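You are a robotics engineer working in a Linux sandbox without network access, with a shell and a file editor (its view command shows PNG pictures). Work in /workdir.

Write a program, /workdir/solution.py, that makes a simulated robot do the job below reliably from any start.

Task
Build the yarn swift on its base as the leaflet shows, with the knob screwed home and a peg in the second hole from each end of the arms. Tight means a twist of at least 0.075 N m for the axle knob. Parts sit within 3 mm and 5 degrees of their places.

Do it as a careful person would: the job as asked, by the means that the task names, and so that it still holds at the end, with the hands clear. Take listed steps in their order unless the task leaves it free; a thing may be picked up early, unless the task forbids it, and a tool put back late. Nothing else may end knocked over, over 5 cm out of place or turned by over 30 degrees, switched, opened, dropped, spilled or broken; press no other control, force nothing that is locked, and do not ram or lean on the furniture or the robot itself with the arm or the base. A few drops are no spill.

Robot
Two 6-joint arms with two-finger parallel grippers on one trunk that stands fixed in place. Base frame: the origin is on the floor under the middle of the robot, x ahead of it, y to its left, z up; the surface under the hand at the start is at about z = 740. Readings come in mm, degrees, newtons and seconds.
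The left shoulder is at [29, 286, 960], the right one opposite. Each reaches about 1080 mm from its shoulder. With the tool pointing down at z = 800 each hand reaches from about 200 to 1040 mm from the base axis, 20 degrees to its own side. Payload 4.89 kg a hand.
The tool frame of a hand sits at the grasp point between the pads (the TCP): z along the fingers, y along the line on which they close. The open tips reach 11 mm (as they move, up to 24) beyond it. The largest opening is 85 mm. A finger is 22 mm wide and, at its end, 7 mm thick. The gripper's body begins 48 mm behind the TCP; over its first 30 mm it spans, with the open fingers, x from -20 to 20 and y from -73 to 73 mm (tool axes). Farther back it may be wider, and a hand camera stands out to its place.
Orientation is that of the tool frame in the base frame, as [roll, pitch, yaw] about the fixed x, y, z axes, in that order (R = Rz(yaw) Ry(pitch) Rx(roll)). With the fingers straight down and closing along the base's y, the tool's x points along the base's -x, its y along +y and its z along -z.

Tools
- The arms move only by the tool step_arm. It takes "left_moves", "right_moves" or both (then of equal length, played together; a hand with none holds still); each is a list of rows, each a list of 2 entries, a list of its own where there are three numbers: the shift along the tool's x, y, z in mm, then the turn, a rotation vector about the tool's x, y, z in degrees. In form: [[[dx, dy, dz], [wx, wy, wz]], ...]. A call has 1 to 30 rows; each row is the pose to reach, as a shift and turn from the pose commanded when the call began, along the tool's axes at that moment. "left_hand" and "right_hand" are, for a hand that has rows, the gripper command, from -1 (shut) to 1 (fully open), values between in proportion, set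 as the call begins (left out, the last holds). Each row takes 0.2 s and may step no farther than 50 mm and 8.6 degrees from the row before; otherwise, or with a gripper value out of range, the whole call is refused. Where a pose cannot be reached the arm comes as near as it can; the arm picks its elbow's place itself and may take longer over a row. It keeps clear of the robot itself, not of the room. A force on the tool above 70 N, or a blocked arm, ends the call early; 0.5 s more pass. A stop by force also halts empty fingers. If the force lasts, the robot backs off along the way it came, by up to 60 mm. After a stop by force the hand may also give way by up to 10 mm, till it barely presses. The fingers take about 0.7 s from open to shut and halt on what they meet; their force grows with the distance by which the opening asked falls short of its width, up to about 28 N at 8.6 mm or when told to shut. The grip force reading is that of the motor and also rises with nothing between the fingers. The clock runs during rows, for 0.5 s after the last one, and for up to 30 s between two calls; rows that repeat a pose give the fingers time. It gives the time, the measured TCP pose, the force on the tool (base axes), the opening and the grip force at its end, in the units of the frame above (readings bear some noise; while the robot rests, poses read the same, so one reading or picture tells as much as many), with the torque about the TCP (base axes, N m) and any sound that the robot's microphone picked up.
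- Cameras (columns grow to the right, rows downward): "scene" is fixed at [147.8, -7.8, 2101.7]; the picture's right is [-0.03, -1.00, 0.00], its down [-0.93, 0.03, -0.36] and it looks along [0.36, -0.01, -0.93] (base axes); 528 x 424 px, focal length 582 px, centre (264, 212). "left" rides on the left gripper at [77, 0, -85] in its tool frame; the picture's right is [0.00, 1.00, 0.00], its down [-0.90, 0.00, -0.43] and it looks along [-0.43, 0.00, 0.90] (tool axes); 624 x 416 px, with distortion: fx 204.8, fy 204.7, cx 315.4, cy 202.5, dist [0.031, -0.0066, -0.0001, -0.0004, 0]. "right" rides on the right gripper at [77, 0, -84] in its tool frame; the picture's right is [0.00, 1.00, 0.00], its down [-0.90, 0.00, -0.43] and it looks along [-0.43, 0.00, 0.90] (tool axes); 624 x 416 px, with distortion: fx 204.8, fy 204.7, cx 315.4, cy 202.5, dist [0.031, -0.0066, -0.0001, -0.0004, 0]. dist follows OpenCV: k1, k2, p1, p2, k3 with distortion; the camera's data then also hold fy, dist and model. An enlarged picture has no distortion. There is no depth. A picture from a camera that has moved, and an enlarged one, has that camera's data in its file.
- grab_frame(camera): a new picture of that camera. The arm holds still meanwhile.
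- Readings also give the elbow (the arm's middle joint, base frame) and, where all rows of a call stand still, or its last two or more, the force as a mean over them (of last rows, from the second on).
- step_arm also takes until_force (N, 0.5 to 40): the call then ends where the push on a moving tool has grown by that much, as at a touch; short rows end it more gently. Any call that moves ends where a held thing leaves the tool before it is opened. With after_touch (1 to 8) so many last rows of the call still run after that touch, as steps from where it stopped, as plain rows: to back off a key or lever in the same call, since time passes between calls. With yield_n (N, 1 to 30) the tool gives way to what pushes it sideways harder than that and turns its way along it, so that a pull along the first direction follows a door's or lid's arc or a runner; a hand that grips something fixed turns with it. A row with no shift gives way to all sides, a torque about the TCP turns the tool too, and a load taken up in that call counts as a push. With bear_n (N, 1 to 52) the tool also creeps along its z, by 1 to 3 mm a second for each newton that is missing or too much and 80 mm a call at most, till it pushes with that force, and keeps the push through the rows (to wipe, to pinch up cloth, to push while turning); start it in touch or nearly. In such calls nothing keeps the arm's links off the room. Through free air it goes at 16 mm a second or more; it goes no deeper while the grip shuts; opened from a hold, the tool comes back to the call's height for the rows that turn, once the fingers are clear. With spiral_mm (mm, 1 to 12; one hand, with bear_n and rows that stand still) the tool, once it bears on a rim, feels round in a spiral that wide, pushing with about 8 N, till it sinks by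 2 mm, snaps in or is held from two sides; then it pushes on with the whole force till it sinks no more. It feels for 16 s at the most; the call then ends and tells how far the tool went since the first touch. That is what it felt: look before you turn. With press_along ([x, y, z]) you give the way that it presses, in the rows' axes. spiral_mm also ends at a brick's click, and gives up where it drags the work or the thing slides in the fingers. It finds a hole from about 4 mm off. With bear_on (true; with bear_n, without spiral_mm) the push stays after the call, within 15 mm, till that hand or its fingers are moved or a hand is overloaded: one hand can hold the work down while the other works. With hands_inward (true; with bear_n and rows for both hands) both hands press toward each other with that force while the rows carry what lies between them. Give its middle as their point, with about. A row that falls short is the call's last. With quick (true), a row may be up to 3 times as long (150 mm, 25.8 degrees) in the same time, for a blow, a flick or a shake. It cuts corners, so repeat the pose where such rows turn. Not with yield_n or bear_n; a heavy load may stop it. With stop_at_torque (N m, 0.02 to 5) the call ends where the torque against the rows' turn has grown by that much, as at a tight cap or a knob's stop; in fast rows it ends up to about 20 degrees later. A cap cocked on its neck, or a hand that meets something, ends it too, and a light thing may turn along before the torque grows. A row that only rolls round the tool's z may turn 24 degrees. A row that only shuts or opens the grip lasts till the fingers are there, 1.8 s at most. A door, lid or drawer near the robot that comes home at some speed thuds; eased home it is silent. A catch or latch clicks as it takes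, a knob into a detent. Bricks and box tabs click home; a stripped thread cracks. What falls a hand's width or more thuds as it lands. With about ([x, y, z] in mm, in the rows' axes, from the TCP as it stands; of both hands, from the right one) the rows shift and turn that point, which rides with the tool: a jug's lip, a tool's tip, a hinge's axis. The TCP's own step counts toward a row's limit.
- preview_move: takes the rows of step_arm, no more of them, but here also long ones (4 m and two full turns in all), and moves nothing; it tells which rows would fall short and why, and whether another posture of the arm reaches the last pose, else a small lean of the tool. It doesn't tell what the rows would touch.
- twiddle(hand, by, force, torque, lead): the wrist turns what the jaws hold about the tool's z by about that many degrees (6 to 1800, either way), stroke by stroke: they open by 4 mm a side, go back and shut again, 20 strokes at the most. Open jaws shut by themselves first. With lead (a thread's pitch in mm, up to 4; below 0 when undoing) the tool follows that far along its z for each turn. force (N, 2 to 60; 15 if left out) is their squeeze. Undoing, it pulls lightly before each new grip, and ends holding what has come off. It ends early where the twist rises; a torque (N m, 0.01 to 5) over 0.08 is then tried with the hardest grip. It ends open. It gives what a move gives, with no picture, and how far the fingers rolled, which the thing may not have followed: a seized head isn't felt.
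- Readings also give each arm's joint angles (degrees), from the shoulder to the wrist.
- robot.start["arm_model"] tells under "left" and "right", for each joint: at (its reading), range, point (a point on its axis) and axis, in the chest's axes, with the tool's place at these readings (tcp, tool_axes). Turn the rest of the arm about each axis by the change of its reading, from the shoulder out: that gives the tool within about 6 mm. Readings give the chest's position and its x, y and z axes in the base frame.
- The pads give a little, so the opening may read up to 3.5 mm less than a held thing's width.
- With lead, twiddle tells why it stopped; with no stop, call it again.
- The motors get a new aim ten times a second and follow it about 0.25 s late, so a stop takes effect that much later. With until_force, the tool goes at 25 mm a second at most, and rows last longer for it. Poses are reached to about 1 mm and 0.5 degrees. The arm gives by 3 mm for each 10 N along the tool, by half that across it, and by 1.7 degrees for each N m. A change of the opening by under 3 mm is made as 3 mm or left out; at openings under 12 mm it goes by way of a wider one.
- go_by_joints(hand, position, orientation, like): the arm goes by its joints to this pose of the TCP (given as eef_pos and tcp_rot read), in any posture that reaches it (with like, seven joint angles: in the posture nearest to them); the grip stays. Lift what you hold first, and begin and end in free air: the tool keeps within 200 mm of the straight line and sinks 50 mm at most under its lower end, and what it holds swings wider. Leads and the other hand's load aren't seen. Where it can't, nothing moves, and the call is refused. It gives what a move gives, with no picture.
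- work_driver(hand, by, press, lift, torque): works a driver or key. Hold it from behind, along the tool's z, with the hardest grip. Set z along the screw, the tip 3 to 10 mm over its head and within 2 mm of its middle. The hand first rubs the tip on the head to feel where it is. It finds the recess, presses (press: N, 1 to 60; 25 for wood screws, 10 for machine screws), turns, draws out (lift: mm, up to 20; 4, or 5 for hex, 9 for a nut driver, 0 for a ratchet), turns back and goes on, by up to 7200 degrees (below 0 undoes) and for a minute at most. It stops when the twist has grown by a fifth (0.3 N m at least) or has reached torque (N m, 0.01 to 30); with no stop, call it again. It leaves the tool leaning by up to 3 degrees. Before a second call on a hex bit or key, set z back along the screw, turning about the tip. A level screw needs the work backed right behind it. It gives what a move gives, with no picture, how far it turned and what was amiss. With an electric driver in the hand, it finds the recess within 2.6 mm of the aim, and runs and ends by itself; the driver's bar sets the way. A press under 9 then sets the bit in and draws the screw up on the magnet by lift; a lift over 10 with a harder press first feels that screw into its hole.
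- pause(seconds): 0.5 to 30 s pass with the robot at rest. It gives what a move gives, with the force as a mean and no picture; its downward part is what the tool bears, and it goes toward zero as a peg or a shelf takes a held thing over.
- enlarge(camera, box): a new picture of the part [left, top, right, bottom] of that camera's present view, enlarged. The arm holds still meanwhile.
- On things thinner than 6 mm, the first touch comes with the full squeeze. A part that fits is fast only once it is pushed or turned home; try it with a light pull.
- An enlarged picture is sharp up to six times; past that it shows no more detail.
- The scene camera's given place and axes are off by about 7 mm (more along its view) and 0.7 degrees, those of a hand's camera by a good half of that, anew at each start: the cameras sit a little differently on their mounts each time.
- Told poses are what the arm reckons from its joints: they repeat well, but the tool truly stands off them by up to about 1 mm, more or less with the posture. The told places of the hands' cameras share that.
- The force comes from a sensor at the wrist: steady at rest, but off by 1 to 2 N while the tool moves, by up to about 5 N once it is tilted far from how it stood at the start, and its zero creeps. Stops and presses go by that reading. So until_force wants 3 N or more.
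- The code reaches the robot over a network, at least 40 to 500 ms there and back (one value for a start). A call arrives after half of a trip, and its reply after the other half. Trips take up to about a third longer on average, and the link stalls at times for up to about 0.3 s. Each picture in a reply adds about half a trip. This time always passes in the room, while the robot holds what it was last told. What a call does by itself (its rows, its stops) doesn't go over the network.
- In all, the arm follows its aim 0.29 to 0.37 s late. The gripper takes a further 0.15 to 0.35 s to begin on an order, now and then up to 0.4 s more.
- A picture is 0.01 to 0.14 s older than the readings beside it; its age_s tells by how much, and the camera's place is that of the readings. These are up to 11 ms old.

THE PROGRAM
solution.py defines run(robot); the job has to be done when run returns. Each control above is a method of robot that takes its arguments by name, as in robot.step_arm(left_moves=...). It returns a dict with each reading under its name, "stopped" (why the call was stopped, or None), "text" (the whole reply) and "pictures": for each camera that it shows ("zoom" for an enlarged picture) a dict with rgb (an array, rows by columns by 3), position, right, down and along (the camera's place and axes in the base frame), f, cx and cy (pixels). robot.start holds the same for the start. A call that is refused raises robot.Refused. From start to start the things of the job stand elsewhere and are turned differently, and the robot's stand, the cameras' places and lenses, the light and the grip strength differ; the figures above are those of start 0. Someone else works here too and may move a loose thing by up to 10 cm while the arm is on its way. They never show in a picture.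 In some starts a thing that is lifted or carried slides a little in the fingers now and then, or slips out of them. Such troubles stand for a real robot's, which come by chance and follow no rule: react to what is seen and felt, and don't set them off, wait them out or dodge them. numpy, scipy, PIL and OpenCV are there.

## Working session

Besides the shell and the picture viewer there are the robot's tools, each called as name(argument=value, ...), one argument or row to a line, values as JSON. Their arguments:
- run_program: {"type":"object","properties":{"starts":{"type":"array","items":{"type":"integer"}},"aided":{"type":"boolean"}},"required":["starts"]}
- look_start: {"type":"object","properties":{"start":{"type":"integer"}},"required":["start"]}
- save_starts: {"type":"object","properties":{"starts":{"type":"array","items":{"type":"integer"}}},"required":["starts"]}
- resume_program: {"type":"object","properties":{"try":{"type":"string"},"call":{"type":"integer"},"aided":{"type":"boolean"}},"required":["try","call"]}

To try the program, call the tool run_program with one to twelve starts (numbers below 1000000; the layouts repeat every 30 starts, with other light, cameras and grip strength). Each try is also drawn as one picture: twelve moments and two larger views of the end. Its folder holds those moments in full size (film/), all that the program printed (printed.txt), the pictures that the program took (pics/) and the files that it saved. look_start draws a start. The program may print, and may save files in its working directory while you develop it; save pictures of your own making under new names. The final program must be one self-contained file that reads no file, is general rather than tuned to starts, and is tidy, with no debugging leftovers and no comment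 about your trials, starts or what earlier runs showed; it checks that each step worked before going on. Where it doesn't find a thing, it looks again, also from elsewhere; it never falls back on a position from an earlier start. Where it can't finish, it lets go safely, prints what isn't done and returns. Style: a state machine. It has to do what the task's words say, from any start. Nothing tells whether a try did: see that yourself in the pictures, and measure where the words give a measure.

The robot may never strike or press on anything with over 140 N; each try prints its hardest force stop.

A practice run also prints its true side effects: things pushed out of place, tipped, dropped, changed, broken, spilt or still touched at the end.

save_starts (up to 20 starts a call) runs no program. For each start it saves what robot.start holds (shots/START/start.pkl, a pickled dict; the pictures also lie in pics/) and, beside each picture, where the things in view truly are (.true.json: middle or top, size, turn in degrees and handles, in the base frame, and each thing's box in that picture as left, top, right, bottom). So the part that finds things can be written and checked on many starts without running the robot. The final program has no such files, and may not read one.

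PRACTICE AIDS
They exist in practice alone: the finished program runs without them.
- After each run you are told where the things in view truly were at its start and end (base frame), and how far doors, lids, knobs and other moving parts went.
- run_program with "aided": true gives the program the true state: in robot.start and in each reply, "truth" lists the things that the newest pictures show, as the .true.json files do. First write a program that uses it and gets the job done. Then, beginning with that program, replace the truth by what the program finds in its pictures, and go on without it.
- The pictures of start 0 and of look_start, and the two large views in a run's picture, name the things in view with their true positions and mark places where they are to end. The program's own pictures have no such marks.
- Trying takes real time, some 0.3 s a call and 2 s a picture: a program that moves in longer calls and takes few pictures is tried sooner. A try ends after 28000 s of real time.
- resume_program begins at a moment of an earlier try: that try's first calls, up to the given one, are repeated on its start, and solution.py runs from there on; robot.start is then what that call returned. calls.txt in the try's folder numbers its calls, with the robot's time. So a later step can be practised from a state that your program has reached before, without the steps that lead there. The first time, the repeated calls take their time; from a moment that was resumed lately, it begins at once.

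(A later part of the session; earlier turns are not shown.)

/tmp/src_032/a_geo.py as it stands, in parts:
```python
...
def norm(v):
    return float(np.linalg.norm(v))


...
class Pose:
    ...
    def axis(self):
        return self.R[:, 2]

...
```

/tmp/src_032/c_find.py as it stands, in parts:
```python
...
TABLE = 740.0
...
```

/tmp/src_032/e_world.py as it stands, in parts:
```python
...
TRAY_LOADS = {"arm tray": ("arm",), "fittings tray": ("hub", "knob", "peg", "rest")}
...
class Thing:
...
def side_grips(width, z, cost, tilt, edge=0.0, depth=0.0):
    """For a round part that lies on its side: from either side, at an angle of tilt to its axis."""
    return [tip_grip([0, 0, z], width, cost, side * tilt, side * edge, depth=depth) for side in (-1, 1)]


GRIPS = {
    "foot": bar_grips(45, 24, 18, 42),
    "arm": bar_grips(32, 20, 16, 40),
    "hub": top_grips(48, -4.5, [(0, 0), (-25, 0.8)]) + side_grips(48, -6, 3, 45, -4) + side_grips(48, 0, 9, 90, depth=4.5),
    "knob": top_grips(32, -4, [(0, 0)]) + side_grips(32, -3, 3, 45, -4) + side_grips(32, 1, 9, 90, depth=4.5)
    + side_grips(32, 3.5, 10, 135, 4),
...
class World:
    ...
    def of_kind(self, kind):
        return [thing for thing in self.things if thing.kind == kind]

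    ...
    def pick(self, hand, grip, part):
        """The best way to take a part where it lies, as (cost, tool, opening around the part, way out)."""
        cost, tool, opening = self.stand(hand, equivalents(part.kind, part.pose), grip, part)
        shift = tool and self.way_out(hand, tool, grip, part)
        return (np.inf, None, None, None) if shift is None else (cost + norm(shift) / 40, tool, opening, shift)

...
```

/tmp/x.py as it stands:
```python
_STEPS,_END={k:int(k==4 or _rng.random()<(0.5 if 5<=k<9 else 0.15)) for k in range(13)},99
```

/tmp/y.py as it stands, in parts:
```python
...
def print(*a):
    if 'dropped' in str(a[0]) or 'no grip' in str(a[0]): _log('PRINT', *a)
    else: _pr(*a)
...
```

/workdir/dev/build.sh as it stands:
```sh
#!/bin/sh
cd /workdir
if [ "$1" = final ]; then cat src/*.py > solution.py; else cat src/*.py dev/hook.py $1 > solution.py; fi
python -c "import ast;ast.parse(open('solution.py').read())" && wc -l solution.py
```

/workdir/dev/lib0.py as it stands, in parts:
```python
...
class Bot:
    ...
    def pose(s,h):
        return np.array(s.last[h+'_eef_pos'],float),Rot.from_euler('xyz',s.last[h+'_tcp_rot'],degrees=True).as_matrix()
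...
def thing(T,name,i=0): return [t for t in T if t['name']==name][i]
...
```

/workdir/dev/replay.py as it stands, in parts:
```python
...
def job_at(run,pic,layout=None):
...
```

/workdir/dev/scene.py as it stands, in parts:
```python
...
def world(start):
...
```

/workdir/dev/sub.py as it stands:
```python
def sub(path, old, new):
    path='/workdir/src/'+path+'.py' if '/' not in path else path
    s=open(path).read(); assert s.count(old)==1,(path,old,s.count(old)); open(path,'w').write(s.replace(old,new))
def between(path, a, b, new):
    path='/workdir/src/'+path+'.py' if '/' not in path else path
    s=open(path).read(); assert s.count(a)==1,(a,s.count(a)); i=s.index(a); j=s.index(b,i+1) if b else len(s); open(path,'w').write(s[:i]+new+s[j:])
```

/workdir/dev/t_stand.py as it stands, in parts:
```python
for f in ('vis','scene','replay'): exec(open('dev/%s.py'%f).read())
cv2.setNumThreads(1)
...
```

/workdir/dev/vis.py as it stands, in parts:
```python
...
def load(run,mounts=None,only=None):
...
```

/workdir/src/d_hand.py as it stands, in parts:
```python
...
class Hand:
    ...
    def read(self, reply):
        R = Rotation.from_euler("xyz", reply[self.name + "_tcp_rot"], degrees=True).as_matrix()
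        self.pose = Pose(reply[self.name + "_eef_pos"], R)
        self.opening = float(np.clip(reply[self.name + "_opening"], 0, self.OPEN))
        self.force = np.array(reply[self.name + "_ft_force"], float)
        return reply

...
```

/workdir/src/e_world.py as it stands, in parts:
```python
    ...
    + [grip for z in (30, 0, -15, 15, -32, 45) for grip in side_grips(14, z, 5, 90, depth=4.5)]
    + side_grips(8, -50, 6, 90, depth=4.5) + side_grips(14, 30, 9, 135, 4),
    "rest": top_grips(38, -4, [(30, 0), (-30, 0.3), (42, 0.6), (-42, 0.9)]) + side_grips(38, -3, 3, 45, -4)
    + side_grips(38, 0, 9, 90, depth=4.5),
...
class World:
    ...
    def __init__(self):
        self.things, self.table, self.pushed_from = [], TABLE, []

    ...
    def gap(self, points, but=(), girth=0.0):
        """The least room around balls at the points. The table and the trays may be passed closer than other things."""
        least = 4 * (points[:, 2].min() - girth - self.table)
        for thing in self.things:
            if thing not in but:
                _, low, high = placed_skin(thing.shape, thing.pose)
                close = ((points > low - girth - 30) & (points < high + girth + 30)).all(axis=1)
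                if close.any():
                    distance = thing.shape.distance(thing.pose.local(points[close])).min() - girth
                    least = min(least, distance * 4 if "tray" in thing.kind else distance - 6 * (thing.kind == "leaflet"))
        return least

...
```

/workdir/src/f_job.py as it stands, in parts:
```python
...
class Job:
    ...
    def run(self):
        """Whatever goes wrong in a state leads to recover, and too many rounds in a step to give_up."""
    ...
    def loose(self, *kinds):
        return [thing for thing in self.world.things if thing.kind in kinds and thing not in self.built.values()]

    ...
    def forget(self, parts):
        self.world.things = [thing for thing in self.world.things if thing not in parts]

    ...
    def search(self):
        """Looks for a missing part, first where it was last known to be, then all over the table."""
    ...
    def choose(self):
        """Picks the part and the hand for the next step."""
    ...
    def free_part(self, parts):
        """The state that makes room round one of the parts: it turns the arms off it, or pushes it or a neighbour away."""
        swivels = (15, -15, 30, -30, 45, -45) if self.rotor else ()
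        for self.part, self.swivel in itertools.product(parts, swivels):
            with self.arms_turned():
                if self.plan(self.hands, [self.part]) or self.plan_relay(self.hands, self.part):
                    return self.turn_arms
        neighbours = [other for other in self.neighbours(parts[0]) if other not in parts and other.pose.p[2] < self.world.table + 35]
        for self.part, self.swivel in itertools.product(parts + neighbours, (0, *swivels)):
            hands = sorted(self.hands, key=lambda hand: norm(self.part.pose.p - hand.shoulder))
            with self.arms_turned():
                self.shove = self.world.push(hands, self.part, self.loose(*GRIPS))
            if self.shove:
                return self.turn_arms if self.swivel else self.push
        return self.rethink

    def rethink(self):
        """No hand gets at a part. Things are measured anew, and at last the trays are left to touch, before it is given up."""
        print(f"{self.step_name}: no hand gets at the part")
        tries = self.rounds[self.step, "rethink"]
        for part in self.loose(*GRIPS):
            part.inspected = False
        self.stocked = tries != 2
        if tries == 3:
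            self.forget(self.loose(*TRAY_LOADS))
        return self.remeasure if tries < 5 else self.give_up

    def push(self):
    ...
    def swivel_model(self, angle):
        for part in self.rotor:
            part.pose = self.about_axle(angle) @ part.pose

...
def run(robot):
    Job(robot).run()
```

```bash
cd /workdir; sed -n 95,190p src/d_hand.py; awk '/== cross foot align/{f=1} f' runs/036_start304/log.txt | sed -E 's/\[0\.[0-9, .]+\] \[/[/' | cut -c1-215 | head -34
```

```text
        if opening is not None:
            options[self.name + "_hand"] = float(np.clip(2 * opening / self.OPEN - 1, -1, 1))
        path, stopped = path[1:], None
        while path and not stopped:
            rows = list(itertools.takewhile(lambda pose: norm(turn_of(self.aim.R.T @ pose.R)) < 160, path[:30]))
            path = path[len(rows):]
            options[self.name + "_moves"] = [[self.aim.local(p.p).tolist(), turn_of(self.aim.R.T @ p.R).tolist()] for p in rows]
            stopped = self.read(self.robot.step_arm(**options))["stopped"]
            self.aim = self.pose if stopped or "bear_n" in options else rows[-1]
        return stopped

    def move(self, poses, step=40.0, opening=None):
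        """Moves through free air, and lets the measured pose correct the reckoning of the aim."""
        stopped = self.follow([*poses, poses[-1], poses[-1]], step, opening)
        if stopped:
            raise Trouble(f"the {self.name} hand was stopped: {stopped}")
        shift, spin = self.pose.p - self.aim.p, turn_of(self.pose.R @ self.aim.R.T)
        trust = 1.0 if norm(shift) > 4 or norm(spin) > 1.5 else 0.35
        self.aim = Pose(self.aim.p + trust * shift, turn(spin, trust) @ self.aim.R)

    def settle_at(self, goal):
        """Goes to a pose as exactly as the joints allow. They stick in small moves, so each try takes a run-up."""
        aim = goal
        for _ in range(3):
            if self.follow([aim.moved(6 * Z + 5 * self.side * Y), aim.moved(6 * Z), aim, aim], 10):
                raise Trouble(f"the {self.name} hand was stopped over its goal")
            miss = goal.p - self.pose.p
            if norm(miss[:2]) < 0.35:
                break
            aim = aim.moved(miss)

    def set_opening(self, opening):
        self.follow([self.aim] * 2, opening=opening)
        before = np.inf
        while abs(self.opening - before) > 0.3:
            before = self.opening
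            self.read(self.robot.pause(seconds=0.5))

    def shut(self, width):
        self.set_opening(0)
        if abs(self.opening - width) > 4:
            raise Trouble(f"the fingers shut to {self.opening:.0f} mm on a part of {width} mm")

    def take(self, part, width):
        self.shut(width)
        self.load, self.hold = part, self.pose.inv() @ part.pose
        self.hold.p[1] = 0

    def let_go(self):
        """Opens the fingers, unless they are shut on nothing, and draws the hand back."""
        self.load = None
        if self.opening > 3:
            self.set_opening(min(max(self.opening + 16, 30), self.OPEN))
        self.move([self.aim.moved(-45 * self.aim.axis)], 15)

    def pixels(self, tool, points):
        q = (tool @ self.eye @ self.mount).local(points)
        return self.f * q[:, :2] / np.maximum(q[:, 2:], 20) + self.centre

    def sees(self, tool, points):
        """The share of the points that the camera has in view, past the fingers and the load, with the tool at a pose."""
        pixels, eye = self.pixels(tool, points), tool(self.eye.p)
        seen = ((pixels > 0) & (pixels < self.size)).all(axis=1)
        for shape, pose in ((gripper_shape(round(self.opening), False), tool), (self.load.shape, tool @ self.hold)):
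            seen &= ~shape.hides(pose.local(eye), pose.local(points), 3.0)
        return float(seen.mean())

    def photo(self, points=None):
        """A picture, enlarged to the given points if there are any."""
        if points is None:
            picture = self.robot.grab_frame(camera=self.name)["pictures"][self.name]
        else:
            pixels = np.clip(self.pixels(self.pose, points), 0, self.size)
            low, high = pixels.min(axis=0), pixels.max(axis=0)
            half = self.size / 2 * np.clip(((high - low + 30) / self.size).max(), 0.22, 0.95)
            middle = np.clip((low + high) / 2, half, self.size - half)
            box = [int(edge) for edge in (*(middle - half), *(middle + half))]
            picture = self.robot.enlarge(camera=self.name, box=box)["pictures"]["zoom"]
        self.pose = camera_pose(picture) @ self.eye.inv()
        view = View(picture, self.pose, self.opening, self.mount, self.cast)
        if self.load:
            view.blockers.append((self.load.shape, self.pose @ self.hold, 2.0))
        return view

    def viewpoint(self, point, distance, lean, roll, aside):
        """The pose from which the camera has the point above the fingers, aside degrees off its middle,
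        with the tool leaning outward by lean."""
        z = turn(np.cross(unit((point - self.shoulder) * FLAT), Z), lean) @ -Z
        R = self.rolled(point - 100 * z, z, roll).R
        sight = self.eye.R @ unit(np.array([np.tan(np.radians(aside)), -0.21, 1]))
        return Pose(point - R @ (distance * sight + self.eye.p), R)
[58 136s] == cross foot align left pic 21
[59 139s]   . step_arm {} [740.3, 177.0, 872.2] F [0.4, 0.4, -0.5] T [-0.05, 0.07, 0.0] op 23.4 stopped in row 7 (left hand): the held thing left the tool;  
[59 139s] PRINT cross foot: the left hand was stopped: stopped in row 7 (left hand): the held thing left the tool; the commanded pose is now the measured one
[59 139s] == cross foot recover left pic 21
[61 143s] == cross foot search left pic 21
[65 148s]   suspects foot [692.55 260.28 752.26] y178.5 ax[ 0.  -0.1]; [691.02 262.83 758.14] y178.5 ax[ -0.3 -15. ]; [654.59 261.2  752.39] y178.5 ax[ 0. -0.] TRUTH [([692.0, 261.0, 752.0], -1.0, 0)]
[69 182s]   refit foot True s0.76 n402 [692.53 260.29 752.15] y178.5 ax[ 0.  -0.1] d [-0.02  0.   -0.11] T[ 0.5 -0.7  0.2] y-1.0 t0
[73 187s]   refit foot True s0.69 n423 [692.04 260.32 752.48] y178.5 ax[ 0.  -0.1] d [-0.49  0.04  0.33] T[ 0.  -0.7  0.5] y-1.0 t0
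[73 187s] == cross foot choose left pic 27
[73 187s] == cross foot inspect left pic 27
[77 192s]   refit foot True s0.69 n424 [692.03 260.39 752.52] y178.5 ax[ 0.  -0.1] d [-0.01  0.06  0.04] T[ 0.  -0.6  0.5] y-1.0 t0
[77 192s]   plan left foot [692.03 260.39 752.52] y178.5 ax[ 0.  -0.1] grip 12
[77 192s] == cross foot grasp left pic 29
[79 196s]   refit foot True s0.78 n99  [692.55 260.12 752.39] y178.5 ax[-0.1 -0.1] d [ 0.52 -0.26 -0.13] T[ 0.5 -0.9  0.4] y-1.0 t0
[80 199s]   . step_arm {'until_force': 7} [650.5, 261.2, 768.4] F [0.6, 0.4, 0.1] T [-0.06, 0.08, 0.02] op 63.3  
[84 205s]   hold s0.77/0.76 [-41.87  -0.67  15.73] d [-0.04 -0.67  0.01] [ 0.01 -0.13 -0.05] alt [-0.01 -0.69 -0.15] [ 0.13 -0.35 -0.04] T[-0.3 -1.8  0.4] y-1.0 t0
[84 205s] == cross foot align left pic 31
[88 210s]   refit base True s0.55 n290  [702.05  94.78 749.25] y89.5 ax[-0.2 -0.4] d [-0.55 -5.83 -2.87] T[ 1.1  0.8 -2.8] y-90.0 t0
[90 212s]   hold s0.78/0.78 [-41.86  -0.65  15.69] d [ 0.02  0.02 -0.05] [-0.   -0.07  0.  ] alt [ 0.03  0.01 -0.13] [-0.01 -0.16  0.01] T[-0.3 -1.9  0.8] y0.0 t0
[93 218s]   settle x3 goal [660.12  95.19 864.1 ] miss [-0.12 -0.09 -0.  ] [-0.13  0.16 -0.16] slack/roll [226.74 -16.51]
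[93 218s] == cross foot insert left pic 34
[94 224s]   . step_arm {'until_force': 5} [659.9, 95.2, 768.4] F [0.9, 0.4, -0.2] T [-0.06, -0.06, 0.01] op 44.8 stopped in row 26 (left hand): the force on the tool changed 
[94 224s] == cross foot release left pic 34
[97 229s] == cross foot check left pic 34
[101 234s]   refit foot True s0.68 n346 [701.12  94.32 752.24] y179.4 ax[-0.  0.] d [-0.7   0.01  0.22] T[-0.9 -0.7  0.2] y0.0 t0
[101 234s] == hub choose left pic 36
[102 241s] == hub inspect right pic 36
[106 247s]   refit hub True s0.75 n429 [ 597.14 -132.86  766.14] y2.4 ax[ 0.  -0.1] d [ 0.3  -0.3  -0.71] T[1.1 0.1 1.1] y-94.0 t0
[106 247s]   plan right hub [ 597.14 -132.86  766.14] y2.4 ax[ 0.  -0.1] grip 0
[106 247s] == hub grasp right pic 38
[108 251s]   refit hub True s0.80 n218  [ 597.18 -132.96  765.79] y2.4 ax[ 0.1 -0.1] d [ 0.05 -0.1  -0.35] T[1.2 0.  0.8] y-94.0 t0
[109 255s]   . step_arm {'until_force': 7} [597.1, -132.5, 782.4] F [0.5, 0.2, 1.2] T [-0.03, 0.07, 0.03] op 66.5  
[113 261s]   hold s0.78/0.78 [ 0.19  0.27 16.76] d [-0.03  0.27  0.13] [ 0.   -0.08  0.  ] alt [-0.04  0.27  0.14] [ 0.01 -0.14 -0.  ] T[ 0.3 -0.   0.5] y-94.0 t0
[113 261s] == hub align right pic 40
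```

```bash
cd /workdir; nproc; cp -r src /tmp/src_036; python - <<'E'
exec(open('dev/sub.py').read())
sub('e_world','''    + side_grips(8, -50, 6, 90, depth=4.5) + side_grips(14, 30, 9, 135, 4),''',
'''    + side_grips(8, -50, 6, 90, depth=4.5) + side_grips(14, 30, 9, 135, 4)
    + [grip for z in (0, 35, -28) for grip in side_grips(14, z, 12, 90, depth=2.5)],''')
sub('e_world','self.things, self.table, self.pushed_from = [], TABLE, []','self.things, self.table, self.pushed_from, self.leaflet_berth = [], TABLE, [], 6.0')
sub('e_world','''least = min(least, distance * 4 if "tray" in thing.kind else distance - 6 * (thing.kind == "leaflet"))''',
'''least = min(least, distance * 4 if "tray" in thing.kind else distance - self.leaflet_berth * (thing.kind == "leaflet"))''')
sub('f_job','''        """No hand gets at a part. Things are measured anew, and at last the trays are left to touch, before it is given up."""''',
'''        """No hand gets at a part. Things are measured anew, and at last the leaflet and the trays are passed closer."""''')
sub('f_job','''            self.forget(self.loose(*TRAY_LOADS))
''','''            self.forget(self.loose(*TRAY_LOADS))
            self.world.leaflet_berth = 0.0
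''')
E
cat > /tmp/r.py <<'E'
for f in ('vis','scene','replay'): exec(open('dev/%s.py'%f).read())
for berth in (6,0):
    J=job_at('036_start300',119); W=J.world; W.leaflet_berth=berth
    for h in J.hands: h.table=W.table
    J.hand=J.hands[1]
    t0=time.time()
    J.use=lambda h:None
    s=J.choose(); print(berth,s.__name__,J.swivel,J.grip and GRIPS['peg'].index(J.grip),round(time.time()-t0))
    if s.__name__=='turn_arms':
        J.swivel_model(J.swivel); s=J.choose(); print('  then',s.__name__,J.grip and GRIPS['peg'].index(J.grip))
    if J.grip:
        for h in J.hands:
            c,tool,op,out=W.pick(h,J.grip,J.part); print('  ',h.name,c,tool and (tool.p,tool.axis),op,out)
E
python /tmp/r.py
```

```text
2
6 take_stock None None 0
0 take_stock None None 0
```

```bash
cd /workdir; sed -i 's/J.hand=J.hands\[1\]/J.hand=J.hands[1]; J.stocked=True/' /tmp/r.py; python /tmp/r.py
```

```text
6 turn_arms -15 None 24
  then inspect 25
   left 2.5330073043158894 (array([810.18, -88.93, 768.05]), array([ 0.25,  0.08, -0.97])) 23 [0. 0. 0.]
   right 2.748077010459171 (array([810.18, -88.93, 768.05]), array([ 0.25,  0.08, -0.97])) 23 [0. 0. 0.]
0 inspect None 17 7
   left 2.5282347459768726 (array([812.51, -77.71, 766.78]), array([ 0., -0., -1.])) 32 [0. 0. 0.]
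   right 1.6497525277533867 (array([812.51, -77.71, 766.78]), array([ 0., -0., -1.])) 32 [0. 0. 0.]
```

```bash
cd /workdir; sed -n 338,342p runs/036_start300/calls.txt; python - <<'E'
import pickle,numpy as np
S=pickle.load(open('runs/036_start300/shots.pkl','rb'))
w=[(k,np.round(p,3).tolist(),np.round(R,6).tolist()) for k,p,R in S[116]['world']]
m={}
for s in S[:117]: m[s['hand']]=(np.round(s['mount'][0],3).tolist(),np.round(s['mount'][1],6).tolist(),np.round(s['cast'],3).tolist())
import re
tabs=[float(re.search(r'calibrate True \[.*?\] \[\s*\S+\s+\S+\s+([\d.]+)',l).group(1))-12 for l in open('runs/036_start300/log.txt') if 'calibrate True' in l]
st=pickle.load(open('shots/0/start.pkl','rb'))
am={h:{'point':[list(map(float,st['arm_model'][h]['point'][0]))]} for h in ('left','right')}
open('/tmp/x.py','w').write(f'''
def _custom(J):
    W=J.world; W.things=[Thing(k,Pose(p,Rotation.from_matrix(R).as_matrix())) for k,p,R in {w!r}]
    m={m!r}
    for h,t in zip(J.hands,{tabs!r}):
        h.mount.p,h.mount.R,h.cast=np.array(m[h.name][0]),Rotation.from_matrix(m[h.name][1]).as_matrix(),np.array(m[h.name][2]); h.table=W.table=t
        h.shoulder=Pose(J.robot.start["chest position"], np.transpose(J.robot.start["chest axes"]))({am!r}[h.name]['point'][0])
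    J.hand=J.hands[1]; J.base=W.of_kind('base')[0]; J.surveyed=J.stocked=True
    ax=J.base.pose.p
    def near(kind,z,r): return [t for t in W.of_kind(kind) if abs(t.pose.p[2]-z)<5 and abs(norm((t.pose.p-ax)[:2])-r)<8]
    for st,(k,z) in enumerate([('foot',752),('hub',781),('arm',809),('arm',809),('knob',830)]):
        J.built[st]=[t for t in near(k,z,0) if k!='arm' or (t.pose.axis[2]>0)==(st==2)][0]
    holes=[(J.built[n],x) for n in (2,3) for x in (-130,130)]; pegs=near('peg',858,130)
    full=[(h,p) for h in holes for p in pegs if norm((h[0].pose(h[1]*X)-p.pose.p)[:2])<8]
    J.holes=[h for h,p in full]+[h for h in holes if h not in [h for h,p in full]]
    for n,(h,p) in enumerate(full): J.built[5+n]=p
    J.survey=J.choose
    J.run()
''')
print(tabs,am)
E
dev/build.sh /tmp/x.py
```

```text
338 812.3 s enlarge
339 814.2 s step_arm
340 814.4 s enlarge
341 819.5 s step_arm
342 819.7 s enlarge
[739.91, 739.72] {'left': {'point': [[60.0, 420.0, 0.0]]}, 'right': {'point': [[60.0, -420.0, 0.0]]}}
2052 solution.py
```

resume_program(
  try="036_start300",
  call=339,
  aided=true,
)

```text
start 300: the program ran to its end; ended at 1313 s after 211 calls; force stops 0; side effects: none; picture: runs/037_start300/film.png
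truly, at the start (base frame, mm): cross foot middle [612.0, 218.0, 760.0], turned 5.0 degrees; swift hub middle [502.0, -303.0, 765.0], turned -44.0 degrees; swift arm middle [647.0, 288.0, 758.0], turned 5.0 degrees; swift arm middle [641.0, 351.0, 758.0], turned 5.0 degrees; skein peg middle [732.0, -300.0, 807.0], turned -88.0 degrees; yarn rest middle [604.0, -315.0, 755.0], turned 96.0 degrees; skein peg middle [734.0, -346.0, 807.0], turned -88.0 degrees; yarn rest middle [594.0, -415.0, 755.0], turned -88.0 degrees; skein peg middle [736.0, -392.0, 807.0], turned -88.0 degrees; yarn rest middle [659.0, -332.0, 755.0], turned -88.0 degrees; skein peg middle [738.0, -438.0, 807.0], turned -88.0 degrees; yarn rest middle [662.0, -412.0, 755.0], turned -88.0 degrees; axle knob middle [522.0, -423.0, 758.0], turned -88.0 degrees; arm board middle [647.0, 283.0, 746.0], turned -85.0 degrees; swift base middle [652.0, -50.0, 786.0], turned -90.0 degrees; fittings board middle [620.0, -374.0, 754.0], turned -88.0 degrees
truly, at the end (base frame, mm): cross foot middle [653.0, -50.0, 752.0], turned 0.0 degrees; swift hub middle [653.0, -49.0, 781.0], turned -29.0 degrees; swift arm middle [652.0, -50.0, 809.0], turned -45.0 degrees; swift arm middle [652.0, -50.0, 809.0], turned 46.0 degrees; skein peg middle [560.0, 43.0, 858.0], turned -54.0 degrees; yarn rest middle [560.0, 43.0, 826.0], turned 60.0 degrees; skein peg middle [562.0, -143.0, 858.0], turned -120.0 degrees; yarn rest middle [744.0, -141.0, 826.0], turned -120.0 degrees; skein peg middle [742.0, 44.0, 858.0], turned -60.0 degrees; yarn rest middle [561.0, -143.0, 826.0], turned -33.0 degrees; skein peg middle [744.0, -142.0, 858.0], turned -78.0 degrees; yarn rest middle [742.0, 44.0, 826.0], turned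 -118.0 degrees; axle knob middle [652.0, -50.0, 830.0], turned -36.0 degrees; fittings board middle [620.0, -374.0, 754.0], turned -88.0 degrees
The yarn swift is built.
```

```bash
cd /workdir && dev/build.sh final && grep -n -i -E "hook|truth|_custom|pickle|open\(" solution.py; wc -l solution.py; python -c "import ast;ast.parse(open('solution.py').read());print('ok')"; cp solution.py /tmp/final_038.py; cp -r src /tmp/src_038; head -60 solution.py
```

```text
1933 solution.py
1933 solution.py
ok
"""Builds the yarn swift: cross foot, hub, two arms, knob, four pegs, four yarn rests.

The hand cameras find each part by its colour and outline and measure it by fitting its edges.
A state machine then fetches the part, measures it in the fingers, sets it in place by touch
and looks whether it sits right. Lengths are in mm and angles in degrees.
"""
import collections
import contextlib
import functools
import itertools

import cv2
import numpy as np
from scipy.spatial.transform import Rotation

X, Y, Z = np.eye(3)
FLAT = np.array([1.0, 1.0, 0.0])


# ---------------------------------------------------------------- geometry

def norm(v):
    return float(np.linalg.norm(v))


def unit(v):
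    return v / max(norm(v), 1e-9)


def turn(axis, angle):
    return cv2.Rodrigues(np.radians(angle) * np.asarray(axis, float))[0]


def turn_of(R):
    """The rotation vector of R."""
    return Rotation.from_matrix(R).as_rotvec(degrees=True)


def heading(angle):
    return np.array([np.cos(np.radians(angle)), np.sin(np.radians(angle)), 0.0])


def bearing(v):
    return float(np.degrees(np.arctan2(v[1], v[0])))


def wrap(angle, period=360.0):
    return (angle + period / 2) % period - period / 2


def angle_between(a, b):
    return float(np.degrees(np.arccos(np.clip(unit(a) @ unit(b), -1, 1))))


def swing(a, b):
    """The least rotation that takes direction a to direction b."""
    axis = np.cross(a, b)
    if norm(axis) < 1e-6:
        axis = np.cross(a, X if abs(unit(a)[0]) < 0.9 else Y)
    return turn(unit(axis), angle_between(a, b))
```

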